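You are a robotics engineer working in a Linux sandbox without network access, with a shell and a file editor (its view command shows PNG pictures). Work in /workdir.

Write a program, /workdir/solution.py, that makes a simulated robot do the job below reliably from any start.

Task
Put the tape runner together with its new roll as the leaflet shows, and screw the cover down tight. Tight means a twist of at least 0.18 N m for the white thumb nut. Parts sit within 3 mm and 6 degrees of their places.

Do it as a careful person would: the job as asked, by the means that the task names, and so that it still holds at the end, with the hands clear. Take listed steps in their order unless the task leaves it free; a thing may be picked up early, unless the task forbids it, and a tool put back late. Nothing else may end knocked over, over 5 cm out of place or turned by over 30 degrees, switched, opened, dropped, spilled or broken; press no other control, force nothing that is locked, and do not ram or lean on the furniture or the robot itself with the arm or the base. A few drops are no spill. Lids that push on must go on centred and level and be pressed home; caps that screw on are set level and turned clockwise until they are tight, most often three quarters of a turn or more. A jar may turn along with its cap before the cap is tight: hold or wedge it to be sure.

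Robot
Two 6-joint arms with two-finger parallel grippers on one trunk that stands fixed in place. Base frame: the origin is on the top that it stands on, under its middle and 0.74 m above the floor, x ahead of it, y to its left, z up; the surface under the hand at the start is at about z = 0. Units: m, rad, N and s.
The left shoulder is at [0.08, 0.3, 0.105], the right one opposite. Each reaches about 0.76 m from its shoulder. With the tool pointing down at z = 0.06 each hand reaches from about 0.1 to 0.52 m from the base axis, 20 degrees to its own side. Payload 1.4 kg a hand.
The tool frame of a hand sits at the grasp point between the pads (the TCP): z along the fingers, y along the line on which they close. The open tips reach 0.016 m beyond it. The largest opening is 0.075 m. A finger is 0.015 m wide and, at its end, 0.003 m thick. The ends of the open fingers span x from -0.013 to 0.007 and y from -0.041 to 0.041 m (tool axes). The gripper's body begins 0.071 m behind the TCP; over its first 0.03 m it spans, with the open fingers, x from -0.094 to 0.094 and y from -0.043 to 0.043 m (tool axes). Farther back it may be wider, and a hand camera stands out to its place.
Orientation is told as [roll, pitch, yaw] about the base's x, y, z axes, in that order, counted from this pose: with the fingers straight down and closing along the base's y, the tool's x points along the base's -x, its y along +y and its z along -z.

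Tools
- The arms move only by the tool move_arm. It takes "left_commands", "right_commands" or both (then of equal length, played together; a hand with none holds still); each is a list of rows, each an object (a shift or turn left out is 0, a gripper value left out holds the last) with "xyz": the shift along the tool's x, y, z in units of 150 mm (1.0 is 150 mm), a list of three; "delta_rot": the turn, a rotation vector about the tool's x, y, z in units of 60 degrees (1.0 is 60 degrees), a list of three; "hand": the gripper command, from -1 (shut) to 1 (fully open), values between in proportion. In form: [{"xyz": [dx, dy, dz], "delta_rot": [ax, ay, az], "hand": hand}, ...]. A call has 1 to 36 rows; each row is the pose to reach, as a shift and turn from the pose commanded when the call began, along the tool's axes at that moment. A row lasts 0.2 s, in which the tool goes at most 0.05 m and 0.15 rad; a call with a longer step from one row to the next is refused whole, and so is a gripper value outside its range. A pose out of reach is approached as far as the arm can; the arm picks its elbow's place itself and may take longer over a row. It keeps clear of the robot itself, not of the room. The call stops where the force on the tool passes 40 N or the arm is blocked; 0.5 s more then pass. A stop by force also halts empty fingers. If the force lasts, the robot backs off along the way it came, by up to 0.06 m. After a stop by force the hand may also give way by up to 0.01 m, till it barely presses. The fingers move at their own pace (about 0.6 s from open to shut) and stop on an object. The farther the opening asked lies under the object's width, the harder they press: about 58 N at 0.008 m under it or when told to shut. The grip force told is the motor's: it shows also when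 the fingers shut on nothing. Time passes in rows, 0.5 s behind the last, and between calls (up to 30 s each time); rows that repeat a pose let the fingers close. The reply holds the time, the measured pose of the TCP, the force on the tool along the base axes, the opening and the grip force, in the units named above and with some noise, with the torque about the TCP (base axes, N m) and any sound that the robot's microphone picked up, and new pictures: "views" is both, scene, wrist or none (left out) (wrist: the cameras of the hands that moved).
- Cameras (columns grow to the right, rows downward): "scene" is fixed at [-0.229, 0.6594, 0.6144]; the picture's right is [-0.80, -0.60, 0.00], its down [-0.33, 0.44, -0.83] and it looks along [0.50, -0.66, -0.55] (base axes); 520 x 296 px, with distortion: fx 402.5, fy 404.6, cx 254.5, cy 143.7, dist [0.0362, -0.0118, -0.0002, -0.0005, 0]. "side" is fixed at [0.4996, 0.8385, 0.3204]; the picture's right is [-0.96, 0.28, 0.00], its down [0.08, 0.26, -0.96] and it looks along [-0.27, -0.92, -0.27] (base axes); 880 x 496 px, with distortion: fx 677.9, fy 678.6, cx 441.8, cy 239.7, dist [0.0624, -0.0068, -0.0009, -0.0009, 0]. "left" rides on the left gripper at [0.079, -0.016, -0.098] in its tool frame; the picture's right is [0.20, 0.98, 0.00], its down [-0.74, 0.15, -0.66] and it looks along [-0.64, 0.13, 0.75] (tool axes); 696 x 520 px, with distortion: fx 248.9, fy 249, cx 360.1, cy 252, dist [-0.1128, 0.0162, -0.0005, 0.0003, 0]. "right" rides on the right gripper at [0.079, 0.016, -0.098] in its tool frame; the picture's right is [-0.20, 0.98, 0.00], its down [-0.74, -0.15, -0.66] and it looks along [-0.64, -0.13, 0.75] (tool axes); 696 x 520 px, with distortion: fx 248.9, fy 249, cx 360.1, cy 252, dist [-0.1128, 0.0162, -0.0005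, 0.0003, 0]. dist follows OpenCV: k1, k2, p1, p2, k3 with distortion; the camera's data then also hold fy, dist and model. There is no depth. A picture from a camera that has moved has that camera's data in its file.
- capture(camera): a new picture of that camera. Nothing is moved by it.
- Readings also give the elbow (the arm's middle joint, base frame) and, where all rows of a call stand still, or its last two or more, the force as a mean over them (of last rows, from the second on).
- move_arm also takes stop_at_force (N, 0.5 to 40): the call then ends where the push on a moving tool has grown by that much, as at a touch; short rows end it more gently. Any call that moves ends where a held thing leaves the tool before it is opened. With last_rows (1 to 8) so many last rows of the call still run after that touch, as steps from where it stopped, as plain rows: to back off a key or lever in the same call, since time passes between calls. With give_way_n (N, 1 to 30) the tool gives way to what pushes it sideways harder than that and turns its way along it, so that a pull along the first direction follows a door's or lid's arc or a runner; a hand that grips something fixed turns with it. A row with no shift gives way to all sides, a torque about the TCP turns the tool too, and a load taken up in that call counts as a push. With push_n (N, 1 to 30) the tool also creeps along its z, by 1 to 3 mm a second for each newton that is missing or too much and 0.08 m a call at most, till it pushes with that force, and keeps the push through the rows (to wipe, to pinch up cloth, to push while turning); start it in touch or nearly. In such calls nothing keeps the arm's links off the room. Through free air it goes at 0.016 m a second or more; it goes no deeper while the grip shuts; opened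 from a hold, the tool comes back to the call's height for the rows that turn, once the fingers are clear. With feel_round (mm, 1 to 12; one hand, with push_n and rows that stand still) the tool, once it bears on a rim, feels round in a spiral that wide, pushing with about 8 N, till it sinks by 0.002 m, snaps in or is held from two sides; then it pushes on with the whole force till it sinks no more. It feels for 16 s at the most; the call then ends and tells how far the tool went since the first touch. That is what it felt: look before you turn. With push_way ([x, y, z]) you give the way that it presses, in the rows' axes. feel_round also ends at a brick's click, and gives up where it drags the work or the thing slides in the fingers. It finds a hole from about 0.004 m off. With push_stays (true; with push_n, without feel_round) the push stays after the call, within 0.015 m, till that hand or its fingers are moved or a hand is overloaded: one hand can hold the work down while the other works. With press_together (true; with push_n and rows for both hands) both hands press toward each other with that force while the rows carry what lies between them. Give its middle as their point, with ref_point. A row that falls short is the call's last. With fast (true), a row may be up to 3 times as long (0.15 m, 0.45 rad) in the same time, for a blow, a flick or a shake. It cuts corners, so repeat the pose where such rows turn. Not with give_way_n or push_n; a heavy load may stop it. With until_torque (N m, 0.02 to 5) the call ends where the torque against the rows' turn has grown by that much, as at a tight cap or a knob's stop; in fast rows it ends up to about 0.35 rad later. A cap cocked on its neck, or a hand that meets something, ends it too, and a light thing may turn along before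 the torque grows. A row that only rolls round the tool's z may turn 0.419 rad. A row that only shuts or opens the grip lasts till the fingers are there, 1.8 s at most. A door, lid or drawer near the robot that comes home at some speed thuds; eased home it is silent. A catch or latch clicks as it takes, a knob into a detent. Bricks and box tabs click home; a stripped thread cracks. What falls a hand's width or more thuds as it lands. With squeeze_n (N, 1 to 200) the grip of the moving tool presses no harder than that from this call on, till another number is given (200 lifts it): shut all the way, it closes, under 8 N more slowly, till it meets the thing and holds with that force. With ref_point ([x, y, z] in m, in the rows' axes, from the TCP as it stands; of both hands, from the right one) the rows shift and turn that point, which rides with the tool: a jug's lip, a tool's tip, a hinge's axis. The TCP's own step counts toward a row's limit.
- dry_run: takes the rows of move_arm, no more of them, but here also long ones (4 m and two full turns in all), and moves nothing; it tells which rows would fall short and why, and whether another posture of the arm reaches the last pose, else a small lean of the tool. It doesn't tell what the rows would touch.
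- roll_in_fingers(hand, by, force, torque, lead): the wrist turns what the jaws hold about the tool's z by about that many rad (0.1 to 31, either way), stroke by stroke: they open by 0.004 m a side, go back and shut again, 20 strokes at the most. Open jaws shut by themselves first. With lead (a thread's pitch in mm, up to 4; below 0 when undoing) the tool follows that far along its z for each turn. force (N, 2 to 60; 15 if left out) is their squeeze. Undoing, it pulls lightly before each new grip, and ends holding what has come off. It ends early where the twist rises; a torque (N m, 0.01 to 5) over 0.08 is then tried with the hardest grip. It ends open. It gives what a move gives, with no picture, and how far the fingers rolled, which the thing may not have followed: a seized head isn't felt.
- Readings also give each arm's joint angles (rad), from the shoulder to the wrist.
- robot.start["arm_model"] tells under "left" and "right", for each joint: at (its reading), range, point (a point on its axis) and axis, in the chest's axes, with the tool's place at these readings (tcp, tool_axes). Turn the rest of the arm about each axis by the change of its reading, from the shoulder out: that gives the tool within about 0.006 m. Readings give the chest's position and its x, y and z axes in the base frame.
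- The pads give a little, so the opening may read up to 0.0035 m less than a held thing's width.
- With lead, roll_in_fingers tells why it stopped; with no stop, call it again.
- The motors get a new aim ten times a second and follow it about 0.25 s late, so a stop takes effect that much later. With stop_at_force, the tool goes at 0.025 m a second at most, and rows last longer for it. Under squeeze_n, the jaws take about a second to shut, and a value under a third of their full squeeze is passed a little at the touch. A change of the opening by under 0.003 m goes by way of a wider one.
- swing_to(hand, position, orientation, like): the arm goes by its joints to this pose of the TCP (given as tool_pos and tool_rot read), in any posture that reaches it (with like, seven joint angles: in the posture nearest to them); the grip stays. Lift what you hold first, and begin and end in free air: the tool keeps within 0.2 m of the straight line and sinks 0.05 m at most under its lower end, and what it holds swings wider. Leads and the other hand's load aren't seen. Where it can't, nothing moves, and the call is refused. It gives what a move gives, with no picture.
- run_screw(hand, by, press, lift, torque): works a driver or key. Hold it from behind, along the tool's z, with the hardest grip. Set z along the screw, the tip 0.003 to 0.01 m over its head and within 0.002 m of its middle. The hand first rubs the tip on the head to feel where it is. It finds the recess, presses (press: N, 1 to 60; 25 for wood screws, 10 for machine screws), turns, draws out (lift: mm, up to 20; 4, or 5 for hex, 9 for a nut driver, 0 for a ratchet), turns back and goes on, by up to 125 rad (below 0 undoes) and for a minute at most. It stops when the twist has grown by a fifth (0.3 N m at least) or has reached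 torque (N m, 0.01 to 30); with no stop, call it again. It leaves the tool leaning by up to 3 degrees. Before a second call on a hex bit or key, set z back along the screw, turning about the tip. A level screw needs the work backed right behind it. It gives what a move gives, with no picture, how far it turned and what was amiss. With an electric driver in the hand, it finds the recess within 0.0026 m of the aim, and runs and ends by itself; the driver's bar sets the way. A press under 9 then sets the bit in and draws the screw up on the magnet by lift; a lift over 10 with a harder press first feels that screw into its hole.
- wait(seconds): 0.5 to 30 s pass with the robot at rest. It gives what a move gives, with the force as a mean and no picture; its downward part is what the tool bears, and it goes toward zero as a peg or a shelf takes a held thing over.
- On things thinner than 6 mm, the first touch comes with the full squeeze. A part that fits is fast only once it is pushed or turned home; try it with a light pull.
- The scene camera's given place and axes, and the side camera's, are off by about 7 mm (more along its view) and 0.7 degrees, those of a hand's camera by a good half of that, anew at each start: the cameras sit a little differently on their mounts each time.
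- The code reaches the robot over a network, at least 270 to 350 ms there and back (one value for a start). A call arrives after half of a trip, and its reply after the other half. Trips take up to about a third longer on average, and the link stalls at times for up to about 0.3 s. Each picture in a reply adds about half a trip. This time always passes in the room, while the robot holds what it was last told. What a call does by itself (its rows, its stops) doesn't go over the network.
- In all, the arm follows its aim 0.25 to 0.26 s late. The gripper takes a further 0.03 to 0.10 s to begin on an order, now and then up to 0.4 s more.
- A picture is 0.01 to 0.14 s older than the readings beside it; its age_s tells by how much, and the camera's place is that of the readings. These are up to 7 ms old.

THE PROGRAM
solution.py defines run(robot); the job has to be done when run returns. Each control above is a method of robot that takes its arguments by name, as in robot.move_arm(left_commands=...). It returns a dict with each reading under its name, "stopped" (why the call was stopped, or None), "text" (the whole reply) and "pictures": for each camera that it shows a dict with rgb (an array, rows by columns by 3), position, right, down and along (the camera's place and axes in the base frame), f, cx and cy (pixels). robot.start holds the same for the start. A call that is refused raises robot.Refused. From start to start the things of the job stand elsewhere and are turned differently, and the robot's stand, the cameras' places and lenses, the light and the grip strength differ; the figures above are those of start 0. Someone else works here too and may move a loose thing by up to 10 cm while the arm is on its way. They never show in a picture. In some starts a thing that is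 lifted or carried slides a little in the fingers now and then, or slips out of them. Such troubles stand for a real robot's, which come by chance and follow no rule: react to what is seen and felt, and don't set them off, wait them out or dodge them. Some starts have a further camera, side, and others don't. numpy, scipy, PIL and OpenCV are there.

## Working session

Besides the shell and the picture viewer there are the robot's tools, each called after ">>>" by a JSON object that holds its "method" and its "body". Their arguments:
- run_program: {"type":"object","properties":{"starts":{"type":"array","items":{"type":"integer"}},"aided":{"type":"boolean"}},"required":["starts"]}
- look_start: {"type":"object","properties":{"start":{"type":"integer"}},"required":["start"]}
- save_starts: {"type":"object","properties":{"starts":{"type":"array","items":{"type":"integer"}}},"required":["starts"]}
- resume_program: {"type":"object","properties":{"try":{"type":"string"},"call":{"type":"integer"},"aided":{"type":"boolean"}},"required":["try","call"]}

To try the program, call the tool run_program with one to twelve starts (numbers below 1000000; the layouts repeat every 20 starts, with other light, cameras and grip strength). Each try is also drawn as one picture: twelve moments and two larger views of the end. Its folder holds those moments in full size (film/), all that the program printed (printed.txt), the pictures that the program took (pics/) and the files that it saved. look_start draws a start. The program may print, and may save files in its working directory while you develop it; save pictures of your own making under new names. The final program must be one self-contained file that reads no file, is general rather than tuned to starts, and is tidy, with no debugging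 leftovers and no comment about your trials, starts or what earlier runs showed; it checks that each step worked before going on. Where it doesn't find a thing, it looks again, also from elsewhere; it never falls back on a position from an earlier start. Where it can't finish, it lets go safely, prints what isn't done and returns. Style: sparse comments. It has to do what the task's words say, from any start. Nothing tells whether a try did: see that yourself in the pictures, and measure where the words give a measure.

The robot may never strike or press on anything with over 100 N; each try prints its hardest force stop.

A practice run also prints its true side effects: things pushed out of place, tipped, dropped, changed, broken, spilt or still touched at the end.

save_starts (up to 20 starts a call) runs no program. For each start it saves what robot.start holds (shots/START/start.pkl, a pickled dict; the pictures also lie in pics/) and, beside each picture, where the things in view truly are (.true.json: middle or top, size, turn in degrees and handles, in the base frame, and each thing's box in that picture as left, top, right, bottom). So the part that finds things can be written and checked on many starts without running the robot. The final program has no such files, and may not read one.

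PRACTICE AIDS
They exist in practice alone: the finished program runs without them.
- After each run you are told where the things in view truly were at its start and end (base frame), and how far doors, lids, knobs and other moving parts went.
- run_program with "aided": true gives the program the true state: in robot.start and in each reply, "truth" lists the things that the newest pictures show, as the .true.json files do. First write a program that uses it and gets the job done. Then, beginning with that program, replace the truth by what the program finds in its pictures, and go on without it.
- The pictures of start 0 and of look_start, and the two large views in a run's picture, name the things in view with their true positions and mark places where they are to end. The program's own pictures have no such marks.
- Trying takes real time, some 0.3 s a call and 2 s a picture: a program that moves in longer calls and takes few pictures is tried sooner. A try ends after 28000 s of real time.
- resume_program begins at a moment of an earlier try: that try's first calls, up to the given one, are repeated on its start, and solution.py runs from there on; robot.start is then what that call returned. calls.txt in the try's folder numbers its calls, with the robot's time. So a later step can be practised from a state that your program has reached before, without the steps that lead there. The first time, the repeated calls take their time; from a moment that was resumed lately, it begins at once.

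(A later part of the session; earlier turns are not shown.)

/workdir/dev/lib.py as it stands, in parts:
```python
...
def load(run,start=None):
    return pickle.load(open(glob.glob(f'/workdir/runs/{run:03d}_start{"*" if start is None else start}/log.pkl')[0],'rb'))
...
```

```bash
cd /workdir; cat src/a_geom.py src/b_shapes.py
```

```text
"""Assembles the tape runner as its leaflet shows and screws the cover down.

Outlines of the parts, the board and the fingers are fitted to the hand cameras'
pictures. A Kalman filter joins the fits with the arms' readings, so that it learns
where the hands truly are, and every move is aimed and checked by it.
"""
import cv2
import numpy as np
from scipy.spatial import ConvexHull
from scipy.spatial.transform import Rotation

MM = 0.001
DEG = np.pi / 180
UP = np.array([0.0, 0.0, 1.0])
TOOL_DOWN = np.diag([-1.0, 1.0, -1.0])
norm = np.linalg.norm


# ---------------------------------------------------------------- geometry

def rot(vector):
    return cv2.Rodrigues(np.asarray(vector, float))[0]


def rotvec(R):
    return Rotation.from_matrix(R).as_rotvec()


def frame(R=np.eye(3), p=(0, 0, 0)):
    T = np.eye(4)
    T[:3, :3], T[:3, 3] = R, p
    return T


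def shift(x=0.0, y=0.0, z=0.0):
    return frame(p=(x, y, z))


def inv(T):
    return frame(T[:3, :3].T, -T[:3, :3].T @ T[:3, 3])


def apply(T, X):
    return np.asarray(X) @ T[:3, :3].T + T[:3, 3]


def twist(x):
    return frame(rot(x[3:6]), x[:3])


def untwist(T):
    return np.r_[T[:3, 3], rotvec(T[:3, :3])]


def spread(distance, angle):
    return np.r_[np.broadcast_to(distance, 3), np.broadcast_to(angle, 3)]


def unit(v):
    return np.asarray(v, float) / (norm(v) + 1e-12)


def wrap(angle):
    return (angle + np.pi) % (2 * np.pi) - np.pi


def heading(v):
    return np.arctan2(v[1], v[0])


def between(a, b):
    """The shortest rotation that takes direction a to direction b."""
    axis = np.cross(a, b)
    angle = np.arctan2(norm(axis), np.dot(a, b))
    if norm(axis) < 1e-9:
        axis = np.cross(a, np.eye(3)[np.argmin(np.abs(a))])
    return rot(unit(axis) * angle)


def tilt(T):
    return np.arccos(np.clip(T[2, 2], -1, 1))


def tool_axes(yaw, pitch=0.0):
    """Fingers down; a negative pitch swings them forward, away from the camera."""
    return rot(UP * yaw) @ rot([0, pitch, 0]) @ TOOL_DOWN


def ramp(x, low, high):
    return np.clip((x - low) / (high - low), 0, 1)


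class Solid:
    """A convex body, given by its corners in mm."""

    def __init__(self, corners):
        self.corners = np.asarray(corners, float) * MM
        self.planes = np.unique(ConvexHull(self.corners).equations.round(7), axis=0)
        self.middle = self.corners.mean(0)
        self.radius = norm(self.corners - self.middle, axis=1).max()

    def depth(self, X):
        """How far points lie outside the body (negative: inside)."""
        return (X @ self.planes[:, :3].T + self.planes[:, 3]).max(-1)

    def pierced(self, eye, X, grow):
        """Whether rays from eye to X meet the body before X, and at all."""
        start = self.planes[:, :3] @ eye + self.planes[:, 3] - grow
        rate = (X - eye) @ self.planes[:, :3].T + 1e-15
        t = -start / rate
        enter = np.where(rate < 0, t, -np.inf).max(1)
        leave = np.where(rate > 0, t, np.inf).min(1)
        met = (enter < leave) & (leave > 0)
        return met & (enter < 1), met


def prism(outline, *levels):
    return np.vstack([np.c_[outline, np.full(len(outline), z)] for z in levels])


def box(xs, ys, zs):
    return np.array([(x, y, z) for x in xs for y in ys for z in zs], float)


def ring(radius, centre=(0, 0), sides=40):
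    a = np.arange(sides) * 2 * np.pi / sides
    return centre + radius * np.c_[np.cos(a), np.sin(a)]


def cylinder(radius, *levels):
    return prism(ring(radius), *levels)


class Kinematics:
    def __init__(self, model, chest):
        joints = [i for i, axis in enumerate(model["axis"]) if norm(axis) > 0.5]
        self.joints = joints
        self.home = np.array(model["at"])[joints]
        self.low, self.high = np.array(model["range"])[joints].T
        self.points = apply(chest, np.array(model["point"])[joints])
        self.axes = np.array([chest[:3, :3] @ unit(model["axis"][i]) for i in joints])
        axes = Rotation.from_matrix(np.transpose(model["tool_axes"])).as_matrix()
        self.tool = chest @ frame(axes, model["tcp"])

    def forward(self, q):
        """The tool's pose, its Jacobian in the base frame and the joints' places."""
        R, t = np.eye(3), np.zeros(3)
        axes, points = np.empty((6, 3)), np.empty((6, 3))
        for i in range(6):
            axes[i], points[i] = R @ self.axes[i], R @ self.points[i] + t
            R = R @ rot(self.axes[i] * (q[i] - self.home[i]))
            t = points[i] - R @ self.points[i]
        T = frame(R, t) @ self.tool
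        return T, np.vstack([np.cross(axes, T[:3, 3] - points).T, axes.T]), points

    def inverse(self, goal, q=None, lever=0.2, margin=0.03):
        """Joint angles for a pose, and by how much (m) they fall short of it."""
        q = (self.home if q is None else q).copy()
        weight = spread(1, lever)
        low, high = self.low + margin, self.high - margin
        for _ in range(40):
            T, J, _ = self.forward(q)
            error = np.r_[goal[:3, 3] - T[:3, 3], rotvec(goal[:3, :3] @ T[:3, :3].T)] * weight
            J = J * weight[:, None]
            pull = J.T @ error
            J = J * ~((q <= low) & (pull < 0) | (q >= high) & (pull > 0))
            damping = 1e-6 + 0.05 * norm(error)
            step = np.linalg.solve(J.T @ J + damping * lever ** 2 * 10 * np.eye(6), J.T @ error)
            if np.abs(step).max() < 1e-4:
                break
            q = np.clip(q + step * min(1, 0.5 / np.abs(step).max()), low, high)
        return q, norm(error)


# ---------------------------------------------------------------- colours
# A tint tells how much a colour is a thing's own, from 0 to 1. An edge rule
# tells how well the colours inside and outside an edge fit that edge.

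def ratios(colour):
    log = np.log(colour + 8)
    return log[..., 0] - log[..., 1], log[..., 2] - log[..., 1]


def purple(colour):
    red, blue = ratios(colour)
    return ramp(blue, 0.08, 0.28) * ramp(red, -0.04, 0.06) * ramp(red - blue, 0.35, 0.15)


def blue(colour):
    red, blue = ratios(colour)
    return ramp(blue - red, 0.15, 0.45) * ramp(red, 0.0, -0.08) * ramp(blue, 0.0, 0.12)


def yellow(colour):
    red, blue = ratios(colour)
    return ramp(blue, -0.5, -0.85) * ramp(red, 0.5, 0.35) * ramp(red, -0.2, -0.05)


def red(colour):
    red, blue = ratios(colour)
    return ramp(red, 0.35, 0.7) * ramp(red + blue, 0.0, 0.3)


def green(colour):
    red, blue = ratios(colour)
    return ramp(red, -0.08, -0.3) * ramp(blue, 0.0, -0.12)


def wood(colour):
    red, blue = ratios(colour)
    return ramp(red - blue, 0.12, 0.3) * ramp(blue, -0.75, -0.55) * ramp(blue, 0.0, -0.08)


def brown(colour):
    red, blue = ratios(colour)
    return ramp(red - blue, 0.35, 0.6) * ramp(red, 0.12, 0.25) * ramp(blue, -0.12, -0.25)


def pale(colour):
    red, blue = ratios(colour)
    return ramp(np.abs(red - blue), 0.3, 0.15) * ramp(np.abs(blue), 0.25, 0.12)


def black(colour):
    return ramp(colour.max(-1), 110, 70) * pale(colour + 30)


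def brightness(colour):
    return np.log(colour.mean(-1) + 8)


def leaving(tint):
    return lambda inner, outer: ramp(tint(inner) - tint(outer), 0.2, 0.6)


def entering(tint):
    return lambda inner, outer: ramp(tint(outer) - tint(inner), 0.2, 0.6)


def darker(inner, outer):
    return ramp(brightness(outer) - brightness(inner), 0.06, 0.25)


def dark_edge(inner, outer):
    return ramp(brightness(outer) - brightness(inner), 0.2, 0.5) * ramp(inner.max(-1), 150, 110)


def white_edge(inner, outer):
    return pale(inner) * ramp(norm(inner - outer, axis=-1), 8, 20) * ramp(inner.max(-1), 50, 70)


def steel_edge(inner, outer):
    return 1.0 * (purple(inner) <= purple(outer) + 0.1)


def any_edge(inner, outer):
    return ramp(norm(inner - outer, axis=-1), 8, 20)


# ---------------------------------------------------------------- shapes (mm)

class Edge:
    """The outline of a convex set of corners.

    outer is its rule against the background and inner its rule against the thing
    itself. A flat one with facing 1 or -1 shows only from above or below.
    """

    def __init__(self, corners, outer=None, inner=None, telling=True, facing=0, above=-1.0):
        self.corners = np.asarray(corners, float) * MM
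        self.outer, self.inner, self.telling = outer, inner, telling
        self.facing, self.above = facing, above

    def sample(self, view, T):
        return silhouette(view, T, self.corners)


class Rim(Edge):
    """The edges of a flat polygon that may reach past the camera."""

    def sample(self, view, T):
        ends = np.roll(self.corners, -1, 0)
        points = [np.linspace(a, b, int(norm(b - a) / 0.004), False)
                  for a, b in zip(self.corners, ends)]
        tangents = [np.tile(unit(p[0] - p[1]), (len(p), 1)) for p in points]
        return np.vstack(points), np.vstack(tangents)


class Shape:
    def __init__(self, solids, edges, tint, height, grip=None, round_=True, noise=0.3):
        self.solids = [Solid(corners) for corners in solids]
        self.edges, self.tint, self.round, self.noise = edges, tint, round_, noise
        self.height = height * MM
        self.corners = np.vstack([solid.corners for solid in self.solids])
        self.middle = (self.corners.min(0) + self.corners.max(0)) / 2
        self.radius = norm((self.corners - self.middle)[:, :2], axis=1).max()
        if grip:
            self.grip_point, self.grip_width = np.array(grip[0]) * MM, grip[1] * MM


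def wheel(radius, hub, tint, disc=4, height=25):
    plate, boss, rule = cylinder(radius, 0, disc), cylinder(hub, disc, height), leaving(tint)
    return Shape([plate, boss],
                 [Edge(cylinder(radius, disc), rule, rule, facing=1),
                  Edge(boss, rule),
                  Edge(cylinder(radius, 0), dark_edge, telling=False),
                  Edge(boss, inner=any_edge, telling=False, above=(disc + 3) * MM),
                  Edge(cylinder(hub, height), inner=any_edge, telling=False, facing=1)],
                 tint, height, ((0, 0, 18), 2 * hub))


def tube(radius, bore, height, tint, rule):
    body = cylinder(radius, 0, height)
    edges = [Edge(body, rule)]
    for level, facing in ((height, 1), (0, -1)):
        edges += [Edge(cylinder(radius, level), inner=any_edge, telling=False, facing=facing)]
    return Shape([body], edges, tint, height, ((0, 0, height * 0.65), 2 * radius))


def tape_roll(radius=27, core=13.2, height=15):
    body = cylinder(radius, 0, height)
    edges = [Edge(body, white_edge)]
    for level, facing in ((height, 1), (0, -1)):
        edges += [Edge(cylinder(core, level), inner=leaving(brown), facing=facing),
                  Edge(cylinder(radius, level), inner=any_edge, telling=False, facing=facing)]
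    return Shape([body], edges, brown, height, ((0, 0, 9), 2 * radius))


def thumb_nut(radius=13.7, collar=8, step=4, bore=3.3, height=14):
    head, foot = cylinder(radius, step, height), cylinder(collar, 0, step)
    return Shape([head, foot],
                 [Edge(head, white_edge),
                  Edge(cylinder(bore, height), inner=darker, facing=1),
                  Edge(cylinder(bore, 0), inner=darker, facing=-1),
                  Edge(cylinder(radius, height), inner=any_edge, telling=False, facing=1),
                  Edge(foot, white_edge, any_edge, telling=False)],
                 pale, height, ((0, 0, 10), 2 * radius))


def teardrop(radius, *nose):
    a = np.radians(np.linspace(77, 283, 15))
    half = np.array(nose, float)
    return np.vstack([radius * np.c_[np.cos(a), np.sin(a)], half * [1, -1], half[::-1]])


PINS = {"post": (0, 0, 48.5), "drive": (50.5, 0, 26.4),
        "guide": (90.1, -5.05, 26.4), "nose": (125.1, 0, 26.4)}
PLATE = 3.9
OUTLINE = teardrop(43.9, (119.4, 17.4), (128, 11), (130.8, 0))


def runner_case():
    plate, rim = prism(OUTLINE, 0, PLATE), prism(teardrop(40.7, (118, 14.4)), PLATE, 9)
    pins = [np.vstack([prism(ring(3, (x, y), 16), PLATE, top - 1.25), prism(ring(1.75, (x, y), 16), top)])
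            for x, y, top in PINS.values()]
    return Shape([plate, rim] + pins,
                 [Edge(plate, leaving(purple)), Edge(rim, leaving(purple))]
                 + [Edge(pin, steel_edge, steel_edge, telling=False, above=12 * MM) for pin in pins],
                 purple, 48.5, ((50.5, 0, 20), 6), round_=False)


def runner_cover(top=35, front=119.4, side=17.4, bar0=42, bar1=92, bar=7, bar_top=45, hole=3.6):
    walls = prism(teardrop(43.9, (front, side)), 0, top)
    lid = prism(OUTLINE, top - 3, top)
    handle = box((bar0, bar1), (-bar, bar), (top, bar_top))
    return Shape([walls, lid, handle],
                 [Edge(walls, leaving(purple)), Edge(lid, leaving(purple)),
                  Edge(handle, white_edge, entering(purple), telling=False),
                  Edge(cylinder(hole, top), inner=darker, telling=False, facing=1)],
                 purple, bar_top, (((bar0 + bar1) / 2, 0, bar_top - 4), 2 * bar), round_=False)


def project_board():
    outline = [(145, 300), (-145, 300), (-145, -300), (145, -300)]
    return Shape([prism(outline, 0, 8)],
                 [Rim(prism(outline, level), leaving(wood)) for level in (0, 8)],
                 wood, 8, round_=False, noise=0.7)
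```

```bash
cd /workdir; cat src/c_view.py dev/lib.py dev/base.py
```

```text
# ---------------------------------------------------------------- pictures

class View:
    """A hand camera's picture, white-balanced on the gripper's grey body."""

    def __init__(self, picture):
        rgb = picture["rgb"]
        self.focal = np.array([picture["f"], picture.get("fy", picture["f"])])
        self.centre = np.array([picture["cx"], picture["cy"]])
        self.distortion = np.array(picture.get("dist", np.zeros(5)), float)
        self.size = np.array(rgb.shape[1::-1])
        axes = np.transpose([picture["right"], picture["down"], picture["along"]])
        self.told = frame(Rotation.from_matrix(axes).as_matrix(), picture["position"])
        column = int(self.centre[0])
        grey = rgb[-45:-5, column - 25:column + 25].mean((0, 1)) + 1
        self.image = (rgb * (grey.mean() / grey)).astype(np.float32)

    def pixels(self, X):
        xy = X[..., :2] / np.maximum(X[..., 2:], 0.005)
        x, y = xy[..., 0], xy[..., 1]
        r2 = x * x + y * y
        k1, k2, p1, p2 = self.distortion[:4]
        skew = np.stack([2 * p1 * x * y + p2 * (r2 + 2 * x * x),
                         2 * p2 * x * y + p1 * (r2 + 2 * y * y)], -1)
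        return (xy * (1 + k1 * r2 + k2 * r2 * r2)[..., None] + skew) * self.focal + self.centre

    def rays(self, uv):
        X = np.concatenate([(uv - self.centre) / self.focal, np.ones(uv.shape[:-1] + (1,))], -1)
        for _ in range(15):
            X[..., :2] += (uv - self.pixels(X)) / self.focal
        return X

    def shows(self, X, margin=4):
        uv = self.pixels(X)
        return (X[..., 2] > 0.02) & ((uv > margin) & (uv < self.size - 1 - margin)).all(-1)

    def colours(self, uv):
        uv = uv.astype(np.float32)
        return cv2.remap(self.image, uv[..., 0], uv[..., 1], cv2.INTER_LINEAR,
                         borderMode=cv2.BORDER_REPLICATE)

    def find_edges(self, uv, normal, reach, rule):
        """Offset along each normal to the best edge that fits the rule, and its weight."""
        t = np.arange(-reach - 2, reach + 2.01, 0.5)
        line = uv[:, None] + t[:, None] * normal[:, None]
        along = (normal[:, ::-1] * [1, -1])[:, None]
        colour = sum(self.colours(line + k * along) for k in (-1, 0, 1)) / 3
        slope = norm(colour[:, 2:] - colour[:, :-2], axis=2)
        before, here, after, t = slope[:, 2:-4], slope[:, 3:-3], slope[:, 4:-2], t[4:-4]
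        peak = (here >= before) & (here > after) & (here > 3)
        score = peak * rule(colour[:, :-8], colour[:, 8:]) * here / (here + 40)
        best = (score * np.exp(-0.5 * (t / reach) ** 2)).argmax(1)
        rows = np.arange(len(best))
        found = score[rows, best] > 0
        a, b, c = before[rows, best], here[rows, best], after[rows, best]
        return t[best] + found * 0.25 * (a - c) / np.minimum(a - 2 * b + c, -1e-6), found * b / (b + 12)

    def best_shift(self, traces, reach):
        """The shift in the picture at which an outline meets most edges."""
        steps = np.arange(-reach, reach + 0.1, 1.0 if reach < 12 else 1.5)
        shifts = np.stack(np.meshgrid(steps, steps), -1).reshape(-1, 2)
        total = np.zeros(len(shifts))
        for trace in traces:
            uv, normal = trace.uv[::2, None] + shifts, trace.normal[::2, None]
            inner, outer = self.colours(uv - 1.6 * normal), self.colours(uv + 1.6 * normal)
            contrast = norm(inner - outer, axis=2)
            total += (trace.rule(inner, outer) * contrast / (contrast + 25)).sum(0)
        return shifts[np.argmax(total * (1 - 0.1 * (norm(shifts, axis=1) / reach) ** 2))]


class Trace:
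    """Points on an edge of a model, where the picture should show them."""

    def __init__(self, view, T, points, tangents, rule, telling=True):
        self.points, self.rule, self.telling = points, rule, telling
        self.uv = view.pixels(apply(T, points))
        along = view.pixels(apply(T, points + 1e-5 * tangents)) - self.uv
        self.normal = along[:, ::-1] * [1, -1] / (norm(along, axis=1)[:, None] + 1e-15)


def silhouette(view, T, corners):
    seen = apply(T, corners)
    if (seen[:, 2] < 0.02).any():
        seen = seen[seen[:, 2] >= 0.02]
        corners = apply(inv(T), seen)
    if len(corners) < 3:
        return np.empty((0, 3)), np.empty((0, 3))
    flat = seen[:, :2] / seen[:, 2:] * view.focal
    first = cv2.convexHull(flat.astype(np.float32), returnPoints=False)[:, 0]
    second = np.roll(first, -1)
    length = norm(flat[second] - flat[first], axis=1) + 1e-9
    run = np.r_[0, np.cumsum(length)]
    count = int(np.clip(run[-1] / 2, 16, 300))
    s = (np.arange(count) + 0.5) * run[-1] / count
    k = np.searchsorted(run, s) - 1
    edge = corners[second[k]] - corners[first[k]]
    return (corners[first[k]] + edge * ((s - run[k]) / length[k])[:, None],
            edge / (norm(edge, axis=1)[:, None] + 1e-12))


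def hidden(X, blockers):
    """Which points (camera frame) lie behind any of the (pose, solid, margin) blockers."""
    hid = np.zeros(len(X), bool)
    way = X / norm(X, axis=1)[:, None]
    for T, solid, margin in blockers:
        near = ~hid & (norm(np.cross(way, apply(T, solid.middle)), axis=1) < solid.radius + margin)
        if near.any():
            back = inv(T)
            hid[near] = solid.pierced(back[:3, 3], apply(back, X[near]), margin)[0]
    return hid


def trace_shape(view, T, shape, blockers):
    """The shape's edges in sight, and the share of its telling edges that they make up."""
    eye = inv(T)[:3, 3]
    traces, possible, in_sight = [], 0, 0
    for edge in shape.edges:
        if edge.facing * (eye[2] - edge.corners[0, 2]) < 0:
            continue
        points, tangents = edge.sample(view, T)
        if not len(points):
            continue
        shown, backed = points[:, 2] >= edge.above, np.zeros(len(points), bool)
        for solid in shape.solids:
            before, met = solid.pierced(eye, points, -0.15 * MM)
            shown &= ~before
            backed |= met
        X = apply(T, points)
        clear = view.shows(X)
        clear[clear] = ~hidden(X[clear], blockers)
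        for rule, where in ((edge.outer, ~backed), (edge.inner, backed)):
            if rule is None:
                continue
            use = shown & where & clear
            if edge.telling:
                possible += (shown & where).sum()
                in_sight += use.sum()
            if use.any():
                traces.append(Trace(view, T, points[use], tangents[use], rule, edge.telling))
    return traces, in_sight / max(possible, 1)


class Fit:
    """Fits a pose in the camera's frame to a picture's edges, held by a prior.

    The seventh unknown is how far all edges seem grown by blur, in pixels.
    """

    def __init__(self, view, T, covariance, tracer, reach, noise=0.3, search=0):
        self.view, self.T, self.noise = view, T, noise
        self.quality = self.share = self.count = 0
        self.grown, self.start = 0.0, T
        self.prior = np.linalg.inv(covariance)
        traces, self.share = tracer(T)
        telling = [t for t in traces if t.telling]
        if not telling:
            return
        if search:
            move = view.best_shift(telling, search)
            self.solve([(t, t.normal @ move, np.ones(len(t.uv))) for t in telling], 1.5)
        while reach > 3:
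            self.refine(tracer, reach)
            reach *= 0.6
        for reach in (3, 2, 1.5):
            self.refine(tracer, reach)

    def refine(self, tracer, reach):
        traces, self.share = tracer(self.T)
        traces = [t for t in traces if t.telling or reach <= 8]
        self.quality = self.count = 0
        if any(t.telling for t in traces):
            reach = round(reach * 2) / 2
            self.solve([(t, *self.view.find_edges(t.uv, t.normal, reach, t.rule)) for t in traces],
                       reach / 4)

    def solve(self, found, scale):
        points = np.vstack([t.points for t, _, _ in found])
        normal = np.vstack([t.normal for t, _, _ in found])
        target = np.vstack([t.uv + offset[:, None] * t.normal for t, offset, _ in found])
        weight = np.concatenate([w for _, _, w in found])
        telling = np.concatenate([np.full(len(w), t.telling) for t, _, w in found])
        # Neighbouring points err alike, so a long outline counts as fewer of them.
        sigma = self.noise * max(2.0, np.sqrt(len(points) / 30)) * max(1, scale * 2)
        steps = np.eye(3)[:, None] * 1e-6
        for _ in range(4):
            X = apply(self.T, points)
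            uv = self.view.pixels(X)
            slope = ((self.view.pixels(X + steps) - uv) * normal).sum(2).T @ self.T[:3, :3] * 1e6
            J = np.c_[slope, np.cross(points, slope), np.ones(len(points))]
            error = ((uv - target) * normal).sum(1) + self.grown
            W = weight ** 2 / (1 + (error / scale) ** 2) / sigma ** 2
            info, pull = J.T @ (J * W[:, None]), -J.T @ (W * error)
            info[6, 6] += 0.15 ** -2
            pull[6] -= self.grown * 0.15 ** -2
            total, offset = info.copy(), untwist(inv(self.start) @ self.T)
            total[:6, :6] += self.prior
            step = np.linalg.solve(total, pull - np.r_[self.prior @ offset, 0])
            self.T, self.grown = self.T @ twist(step), self.grown + step[6]
        pull -= info @ step
        self.info = info[:6, :6] - np.outer(info[:6, 6], info[6, :6]) / info[6, 6]
        self.pull = pull[:6] - info[:6, 6] * pull[6] / info[6, 6]
        self.surprise = offset @ self.prior @ offset
        self.count = telling.sum()
        self.quality = np.mean((weight[telling] > 0) / (1 + (error[telling] / (2.7 * self.noise)) ** 4))
import glob,pickle,os
for _f in sorted(glob.glob('/workdir/src/[a-y]_*.py')): exec(compile(open(_f).read(),_f,'exec'))
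def load(run,start=None):
    return pickle.load(open(glob.glob(f'/workdir/runs/{run:03d}_start{"*" if start is None else start}/log.pkl')[0],'rb'))
def save(im,n='/tmp/a.png'): cv2.imwrite(n,np.ascontiguousarray(np.clip(im,0,255).astype(np.uint8)[...,::-1]))
def zoom(a,s): return cv2.resize(a,None,fx=s,fy=s,interpolation=cv2.INTER_CUBIC)
def tile(ims,n):
    h=max(i.shape[0] for i in ims);w=max(i.shape[1] for i in ims)
    ims=[np.pad(i,((0,h-i.shape[0]),(0,w-i.shape[1]),(0,0))) for i in ims]
    while len(ims)%n: ims.append(ims[0]*0)
    return np.vstack([np.hstack(ims[i:i+n]) for i in range(0,len(ims),n)])
def crop(v,traces,size=300,label='',pad=8):
    p=np.vstack([t.uv for t in traces]);c=(p.min(0)+p.max(0))/2;r=(p.max(0)-p.min(0)).max()/2+pad;s=size/2/r
    M=np.array([[-s,0,size/2+s*c[0]],[0,-s,size/2+s*c[1]]])
    im=np.clip(cv2.warpAffine(v.image,M,(size,size),flags=cv2.INTER_CUBIC),0,255).astype(np.uint8)
    for t in traces:
        off,w=v.find_edges(t.uv,t.normal,1.5,t.rule)
        for u,o,ww in zip(t.uv,off,w):
            cv2.circle(im,tuple(((M@np.r_[u,1])*16).astype(int)),16,((0,255,0) if t.telling else (0,255,255)) if ww>0 and abs(o)<.6 else (255,0,0),-1,cv2.LINE_AA,4)
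    cv2.putText(im,label,(2,12),0,.42,(0,0,0),3);cv2.putText(im,label,(2,12),0,.42,(255,255,255));return im
import numpy as np, pickle
from scipy.spatial.transform import Rotation as Rot
R0=np.diag([-1.,1.,-1.])
def rv(v): return Rot.from_rotvec(v).as_matrix()
def lg(R): return Rot.from_matrix(R).as_rotvec()
def rpy(r): return Rot.from_euler('xyz',r).as_matrix()@R0
class Kin:
    def __init__(s,m,chest):
        s.at=np.array(m['at']); s.rng=np.array(m['range']); s.pt=np.array(m['point'])+chest
        s.ax=np.array(m['axis']); s.tcp=np.array(m['tcp'])+chest
        s.R=Rot.from_matrix(np.array(m['tool_axes']).T).as_matrix()
        s.js=[i for i in range(7) if np.linalg.norm(s.ax[i])>.5]
        for i in s.js: s.ax[i]/=np.linalg.norm(s.ax[i])
    def fk(s,q,jac=False):
        R=np.eye(3);t=np.zeros(3);A=[];P=[]
        for i in s.js:
            A.append(R@s.ax[i]);P.append(R@s.pt[i]+t)
            Ri=rv(s.ax[i]*(q[i]-s.at[i]))
            t=t+R@(s.pt[i]-Ri@s.pt[i]);R=R@Ri
        p=R@s.tcp+t
        if jac:
            A=np.array(A);P=np.array(P)
            return p,R@s.R,np.vstack([np.cross(A,p-P).T,A.T]),P
        return p,R@s.R
    def ik(s,p,R,q=None):
        q=s.at.copy() if q is None else np.array(q,float)
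        for it in range(60):
            p0,Rr,J,_=s.fk(q,True)
            e=np.r_[p-p0,lg(R@Rr.T)*.2];J=J*np.r_[1,1,1,.2,.2,.2][:,None]
            if np.abs(e).max()<2e-5: break
            d=np.linalg.solve(J.T@J+1e-5*np.eye(6),J.T@e)
            d*=min(1,.4/np.abs(d).max())
            q[s.js]+=d;q=np.clip(q,s.rng[:,0],s.rng[:,1])
        return q,np.linalg.norm(e)
class Arm:
    def __init__(s,robot,side):
        s.r=robot;s.side=side;s.last=robot.start
        s.k=Kin(robot.start['arm_model'][side],np.array(robot.start['chest position'])) if 'arm_model' in robot.start else None
    @property
    def p(s): return np.array(s.last[s.side+'_tool_pos'])
    @property
    def R(s): return rpy(s.last[s.side+'_tool_rot'])
    def rows(s,rows,**kw):
        s.last=s.r.move_arm(**{s.side+'_commands':rows},**kw)
        if s.last['stopped']: print('STOP',s.last['stopped'])
        return s.last
    def go(s,p,R,hand=None,v=0.035,w=0.12,**kw):
        d=s.R.T@(np.array(p)-s.p);a=lg(s.R.T@R)
        n=max(1,int(np.ceil(max(np.linalg.norm(d)/v,np.linalg.norm(a)/w))))
        rows=[dict(xyz=(d*(i+1)/n/.15).tolist(),delta_rot=(a*(i+1)/n/(np.pi/3)).tolist()) for i in range(n)]
        if hand is not None:
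            for r in rows: r['hand']=hand
        return s.rows(rows+[rows[-1]],**kw)
    def pic(s):
        s.last={**s.last,**s.r.capture(camera=s.side)}; return s.last['pictures'][s.side]
def D(*a): return np.radians(a)
def pose(yaw,pitch,roll=0): return rv([0,0,np.radians(yaw)])@rv([0,np.radians(pitch),0])@rv([np.radians(roll),0,0])@R0
def jgo(A,pts,hand=None,**kw):
    """joint-space path through poses; False if out of reach"""
    q=np.array(A.last[A.side+'_joint angles']);p0,R0_=A.k.fk(q);path=[];off=A.p-p0
    for p,R in pts:
        q2,e=A.k.ik(np.array(p),R,q)
        if e>2e-3: q2,e=A.k.ik(np.array(p),R)
        if e>2e-3: print('unreachable',np.round(p,3),round(e,4));return False
        pa,Ra=A.k.fk(q);n=int(max(np.linalg.norm(p-pa)/.03,np.abs(q2-q).sum()/.16,np.abs(q2-q).max()/.1))+1
        path+=[A.k.fk(q+(q2-q)*(i+1)/n) for i in range(n)];q=q2
    while path:
        seg,path=path[:34],path[34:]
        rows=[dict(xyz=(A.R.T@(p-A.p)/.15).tolist(),delta_rot=(lg(A.R.T@R)/(np.pi/3)).tolist()) for p,R in seg]
        if hand is not None:
            for r in rows: r['hand']=hand
        A.rows(rows+[rows[-1]],**kw)
    return True
def lift(A,z=.12):
    p=A.p.copy();p[2]=max(z,p[2])
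    q,e=A.k.ik(p,A.R,A.last[A.side+'_joint angles']);return A.k.fk(q)
def hop(A,p,R,z=.12,**kw):
    p=np.array(p,float)
    q,e=A.k.ik(p,R)
    if e>2e-3: print('unreachable',p);return False
    q,e=A.k.ik(np.r_[p[:2],max(z,p[2])],R,q)
    return jgo(A,[lift(A,z),A.k.fk(q),(p,R)],**kw)
def truth(robot,name):
    return [t for t in robot.start['truth'] if name in t['name']][0]
```

```bash
cd /workdir; cat dev/fitparts.py dev/fitfing.py dev/x4.py; ls runs/006_start18 runs/006_start18/film shots/0 shots/0/pics; python -c "
import json;print(json.dumps(json.load(open('shots/4/pics/000_scene.true.json')))[:2500])"; head -40 runs/006_start18/calls.txt
```

```text
from lib import *
import json
from scipy.optimize import minimize
def views(run,tag):
    out=[]
    for o in load(run):
        if o['tag']==tag: out.append((View(o['pictures'][o['side']]),[t for t in o['truth'] if tag in t['name']][0]))
    return out
def start(v,t,sh):
    R=rot(UP*(np.radians(t['yaw'])+np.pi));c=np.array(t['centre']);p=c-R@sh.middle;p[2]=t['foot_top_z'][0]
    return inv(v.told)@frame(R,p)
def fit(v,T,sh,search=0,reach=3,s=(.01,.04)):
    return Fit(v,T,np.diag(spread(*s)**2),lambda T:trace_shape(v,T,sh,[]),reach,search=search)
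def dims(make,g,vs,free):
    sh=make(**g);Ts=[fit(v,start(v,t,sh),sh,45 if sh.round else 0,8 if sh.round else 40).T for v,t in vs]
    for it in range(6):
        sh=make(**g);Ts=[fit(v,T,sh,reach=6 if it<2 else 3,s=(.004,.01)).T for (v,t),T in zip(vs,Ts)]
        A=[];B=[];n=len(free)
        for k,((v,t),T) in enumerate(zip(vs,Ts)):
            tr,_=trace_shape(v,T,sh,[])
            alt=[trace_shape(v,T,make(**{**g,f:g[f]+.1}),[])[0] for f in free]
            for m,t in enumerate(tr):
                off,w=v.find_edges(t.uv,t.normal,6 if it<2 else 2,t.rule);J=np.zeros((len(off),n+6*len(vs)))
                for j,a in enumerate(alt):
                    if len(a)!=len(tr): continue
                    i=norm(t.uv[:,None]-a[m].uv,axis=2).argmin(1);d=a[m].uv[i]-t.uv
                    J[:,j]=np.clip((d*(t.normal+a[m].normal[i])/2).sum(1)/.1,-8,8)*(norm(d,axis=1)<2)*((t.normal*a[m].normal[i]).sum(1)>.95)
                for j in range(6): J[:,n+6*k+j]=((v.pixels(apply(T@twist(np.eye(6)[j]*1e-6),t.points))-t.uv)*t.normal).sum(1)*1e3
                W=w/np.sqrt(1+(off/(2 if it<2 else .4))**2);A.append(J*W[:,None]);B.append(off*W)
        A=np.vstack(A);B=np.concatenate(B);x=np.linalg.solve(A.T@A+np.diag(np.r_[[.5]*n,np.tile([.01]*6,len(vs))]),A.T@B)
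        for j,f in enumerate(free): g[f]+=x[j]
        Ts=[T@twist(x[n+6*k:][:6]/1000) for k,T in enumerate(Ts)]
    sh=make(**g);print({k:round(float(v),2) for k,v in g.items() if not callable(v)})
    ims=[]
    for (v,t),T in zip(vs,Ts):
        f=fit(v,T,sh);ims.append(crop(v,trace_shape(v,f.T,sh,[])[0],280,f'q{f.quality:.2f} g{f.grown:.2f} tilt{tilt(v.told@f.T)/DEG:.1f}'))
    return ims
if __name__=='__main__':
    ims=[]
    ims+=dims(wheel,dict(radius=32,hub=11,tint=blue,disc=4,height=25),views(6,'large'),['hub','height'])
    ims+=dims(wheel,dict(radius=18,hub=8,tint=yellow,disc=4,height=25),views(6,'small'),['hub','disc','height'])
    ims+=dims(tape_roll,dict(radius=27,core=13.2,height=15),views(6,'new tape'),['core','height'])
    ims+=dims(tube,dict(radius=15,bore=8,height=15,tint=red,rule=leaving(red)),views(6,'red'),['height'])
    ims+=dims(tube,dict(radius=9,bore=8,height=20,tint=black,rule=dark_edge),views(6,'black'),['radius'])
    ims+=dims(tube,dict(radius=7,bore=8,height=20,tint=green,rule=leaving(green)),views(6,'green'),['radius'])
    ims+=dims(thumb_nut,dict(radius=13.8,collar=8,step=4,bore=3.3,height=14),views(6,'nut'),['collar','step','bore'])
    ims+=dims(runner_cover,dict(top=35,front=119.4,side=17.4,bar0=42,bar1=92,bar=7,bar_top=45,hole=3.6),views(4,'cover'),['top','front','side','bar0','bar1','bar','bar_top','hole'])
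    save(tile(ims,6))
from vis import *
from kin import rpy
import pickle,glob
from cam import save,zoom
from clk import tile
from scipy.optimize import least_squares
from scipy.sparse import lil_matrix
cams=[]
def mk(o,side):
    v=View(o['pictures'][side]);H=frame(rpy(o[side+'_tool_rot']),o[side+'_tool_pos']);v.C=inv(H)@v.T;v.w=o[side+'_grip_width'];v.m=1 if side=='left' else -1;return v
for f in sorted(glob.glob('../runs/005_*/log.pkl')):
    l=pickle.load(open(f,'rb'))
    for side in ('left','right'):
        vs=[mk(o,side) for o in l if o['side']==side][:3];cams.append(vs)
for s in range(20):
    o=pickle.load(open(f'../shots/{s}/start.pkl','rb'))
    for side in ('left','right'): cams.append([mk(o,side)])
CN={}
for m in (1,-1):
    Cs=[v.C for c in cams for v in c if v.m==m];CN[m]=Cs[0]@tw(np.mean([untw(inv(Cs[0])@c) for c in Cs],0));print(m,CN[m].round(4),np.std([untw(inv(Cs[0])@c) for c in Cs],0))
cl=[[(208,386),(235,390)],[(174,329),(212.5,335)],[(184,310),(222,315)],[(267,242),(295,246)],[(289,212),(312.5,216)],[(294,213),(317,218)],[(293,228),(316,232)],[(264,377),(288,380)],
[(407,361),(386,361)],[(416,250),(396,247)],[(422,236),(401,233)],[(428,236),(406.5,232)],[(446,269),(423,266)],[(500,336),(473,333)],[(519,382),(490,381)]]
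sg=np.array([-1]*8+[1]*7)
def place(P,v):
    Q=P.copy();Q[:,1]=(P[:,1]+v.w/2)*sg*v.m;return Q
v0,v1=cams[0][:2];cl=np.array(cl,float)
def f(x):
    P=x.reshape(-1,3);return np.r_[np.concatenate([(v.pix(app(inv(CN[1]),place(P,v)))-cl[:,k]).ravel() for k,v in enumerate((v0,v1))])]
P=least_squares(f,np.tile([0,0,-.02],15)).x.reshape(-1,3)
segs=[(i,i+1) for i in range(14) if i!=7]
def dark(i,o): return (i.max(-1)<110)*(o.max(-1)>1.6*i.max(-1))*1.
def meas(v,M,P,reach):
    Q=place(P,v);T=inv(CN[v.m]@M);I=[];w=[]
    for i,j in segs:
        L=np.linalg.norm(np.diff(v.pix(app(T,Q[[i,j]])),axis=0));n=max(2,int(L/4));ww=np.linspace(min(.35,2.5/L),1-min(.35,2.5/L),n)
        if i==0: ww=ww[ww>.2]
        if i==6: ww=ww[ww<.92]
        if i==8: ww=ww[ww>.08]
        I+=[i]*len(ww);w+=list(ww)
    I=np.array(I);w=np.array(w)[:,None];X=Q[I]*(1-w)+Q[I+1]*w
    uv=v.pix(app(T,X));d=v.pix(app(T,X+.01*(Q[I+1]-Q[I])))-uv;n=d[:,::-1]*[1,-1]/np.linalg.norm(d,axis=1)[:,None]*v.m
    t,q=v.edges(uv,n,reach,dark);return I,w,uv+t[:,None]*n,n,q
def res(v,M,P,m):
    I,w,uv,n,q=m;Q=place(P,v);return ((v.pix(app(inv(CN[v.m]@M),Q[I]*(1-w)+Q[I+1]*w))-uv)*n).sum(1)*q
sig=np.r_[[.003]*3,[.005]*3]
Xs=[]
for c in cams:
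    x=np.zeros(6)
    for reach in (25,15,8,4,3):
        ms=[meas(v,tw(x),P,reach) for v in c]
        x=least_squares(lambda x:np.concatenate([res(v,tw(x),P,m) for v,m in zip(c,ms)]+[x/sig*reach*.5]),x,loss='cauchy',f_scale=reach/4,x_scale=sig).x
    Xs.append(x)
Xs=np.array(Xs)
for it in range(5):
    MS=[[meas(v,tw(x),P,4 if it<2 else 2) for v in c] for c,x in zip(cams,Xs)];P0=P.copy()
    def blk(k,x,P): return np.concatenate([res(v,tw(x),P,m) for v,m in zip(cams[k],MS[k])])
    for gn in range(4):
        N=45+6*len(cams);A=np.zeros((N,N));b=np.zeros(N);al=[]
        for k in range(len(cams)):
            r=blk(k,Xs[k],P);al.append(r);J=np.array([(blk(k,Xs[k],P+1e-6*e.reshape(-1,3))-r)/1e-6 for e in np.eye(45)]+[(blk(k,Xs[k]+1e-6*e,P)-r)/1e-6 for e in np.eye(6)]).T
            W=1/(1+(r/.3)**2)/.4**2;ii=np.r_[:45,45+6*k:51+6*k];A[np.ix_(ii,ii)]+=J.T@(J*W[:,None]);b[ii]+=J.T@(W*r)
        pr=np.r_[[.002]*45,np.tile(sig,len(cams))]**-2;A+=np.diag(pr);b+=pr*np.r_[(P-P0).ravel(),Xs.ravel()]
        d=-np.linalg.solve(A,b);P=P+d[:45].reshape(-1,3);Xs=Xs+d[45:].reshape(-1,6)
    al=np.concatenate(al);print(np.median(np.abs(al[al!=0])),np.mean(al==0),np.mean(np.abs(al)>.5))
print((P*1000).round(2).tolist());print('mean',(Xs.mean(0)*1000).round(2),'std',(Xs.std(0)*1000).round(2));print((Xs[8:10]*1000).round(1))
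print((Xs[[0,10,1,11,2,28,3,29]]*1000).round(1))
pickle.dump((P,CN),open('fing.pkl','wb'))
def run(robot):
    L=Arm(robot,'left');Rr=Arm(robot,'right');log=[]
    def shot(A,name,yaw,pitch,back,h):
        tgt=truth(robot,name)['centre']
        R=pose(yaw,pitch);f=np.array([np.cos(np.radians(yaw)),np.sin(np.radians(yaw)),0])
        cam=np.array([tgt[0],tgt[1],h])-back*f
        p=cam-R@np.array([.079,0,-.098])
        if hop(A,p,R,z=.10):
            A.pic();log.append(dict(A.last,tag=name,side=A.side));print(len(log)-1,name,A.side,yaw,pitch,p.round(3))
    for n,yaw in (('large',0),('new tape',-10),('red',-20)):
        shot(L,n,yaw,-20,.045,.115);shot(L,n,yaw,-55,.075,.06)
    jgo(L,[lift(L),([.25,.3,.13],pose(0,0))])
    for n,yaw in (('small',20),('black',60),('green',40),('nut',0)):
        shot(Rr,n,yaw,-20,.045,.115);shot(Rr,n,yaw,-55,.075,.06)
    jgo(Rr,[lift(Rr),([.25,-.3,.13],pose(0,0))])
    shot(L,'cover',-80,-50,.17,.09)
    pickle.dump(log,open('log.pkl','wb'))
runs/006_start18:
calls.txt
film
film.png
log.pkl
pics
printed.txt
solution.py

runs/006_start18/film:
00_0s.png
01_9s.png
02_23s.png
03_29s.png
04_36s.png
05_51s.png
06_58s.png
07_69s.png
08_75s.png
09_83s.png
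10_99s.png
11_100s.png

shots/0:
pics
start.pkl

shots/0/pics:
000_left.json
000_left.png
000_left.true.json
000_right.json
000_right.png
000_right.true.json
000_scene.json
000_scene.png
000_scene.true.json
000_side.json
000_side.png
000_side.true.json
{"time_s": 0.0, "things": [{"name": "tape runner case", "centre": [0.266, 0.128, 0.033], "size": [0.175, 0.088, 0.049], "yaw": -76.0, "tilt": 0, "foot_top_z": [0.008, 0.057], "box": [240, 151, 301, 197]}, {"name": "large drive wheel", "centre": [0.28, 0.339, 0.021], "size": [0.064, 0.064, 0.025], "yaw": -73.0, "tilt": 0, "foot_top_z": [0.008, 0.033], "box": [211, 114, 234, 132]}, {"name": "small drive wheel", "centre": [0.243, 0.266, 0.021], "size": [0.036, 0.036, 0.025], "yaw": 88.0, "tilt": 0, "foot_top_z": [0.008, 0.033], "box": [222, 137, 235, 150]}, {"name": "new tape roll", "centre": [0.251, 0.445, 0.013], "size": [0.054, 0.054, 0.015], "yaw": -77.0, "tilt": 12, "foot_top_z": [-0.001, 0.027], "box": [190, 98, 202, 114]}, {"name": "red winding spool", "centre": [0.372, 0.485, 0.008], "size": [0.03, 0.03, 0.015], "yaw": 48.0, "tilt": 0, "foot_top_z": [0.0, 0.015], "box": [212, 76, 222, 86]}, {"name": "black nose roller", "centre": [0.2, -0.034, 0.009], "size": [0.018, 0.018, 0.02], "yaw": -100.0, "tilt": 90, "foot_top_z": [-0.002, 0.02], "box": [289, 227, 301, 238]}, {"name": "green guide roller", "centre": [0.429, 0.138, 0.018], "size": [0.014, 0.014, 0.02], "yaw": -77.0, "tilt": 0, "foot_top_z": [0.008, 0.028], "box": [308, 132, 314, 140]}, {"name": "tape runner cover", "centre": [0.446, 0.018, 0.031], "size": [0.175, 0.088, 0.045], "yaw": -91.0, "tilt": 0, "foot_top_z": [0.008, 0.053], "box": [322, 134, 381, 187]}, {"name": "white thumb nut", "centre": [0.22, 0.0, 0.012], "size": [0.028, 0.028, 0.014], "yaw": -124.0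, "tilt": 50, "foot_top_z": [-0.007, 0.032], "box": [284, 211, 297, 224]}, {"name": "runner project board", "centre": [0.372, 0.13, 0.004], "size": [0.6, 0.29, 0.008], "yaw": -91.0, "tilt": 0, "foot_top_z": [0.0, 0.008], "box": [190, 69, 425, 270]}, {"name": "leaflet", "centre": [0.639, 0.172, 0.133], "size": [0.42, 0.193, 0.265], "yaw": -92.0, "tilt": 0, "foot_top_z": [0.0, 0.265], "box": [283, -11, 459, 157]}]}
1 3.8 s move_arm
2 4.1 s capture
3 9.1 s move_arm
4 9.4 s capture
5 16.8 s move_arm
6 17.1 s capture
7 22.8 s move_arm
8 23.1 s capture
9 29.5 s move_arm
10 29.8 s capture
11 35.6 s move_arm
12 36.0 s capture
13 40.4 s move_arm
14 45.6 s move_arm
15 45.9 s capture
16 51.1 s move_arm
17 51.4 s capture
18 58.4 s move_arm
19 58.7 s capture
20 64.1 s move_arm
21 64.4 s capture
22 69.3 s move_arm
23 69.6 s capture
24 74.8 s move_arm
25 75.2 s capture
26 82.8 s move_arm
27 83.1 s capture
28 88.4 s move_arm
29 88.8 s capture
30 93.1 s move_arm
31 99.4 s move_arm
32 99.8 s capture
```

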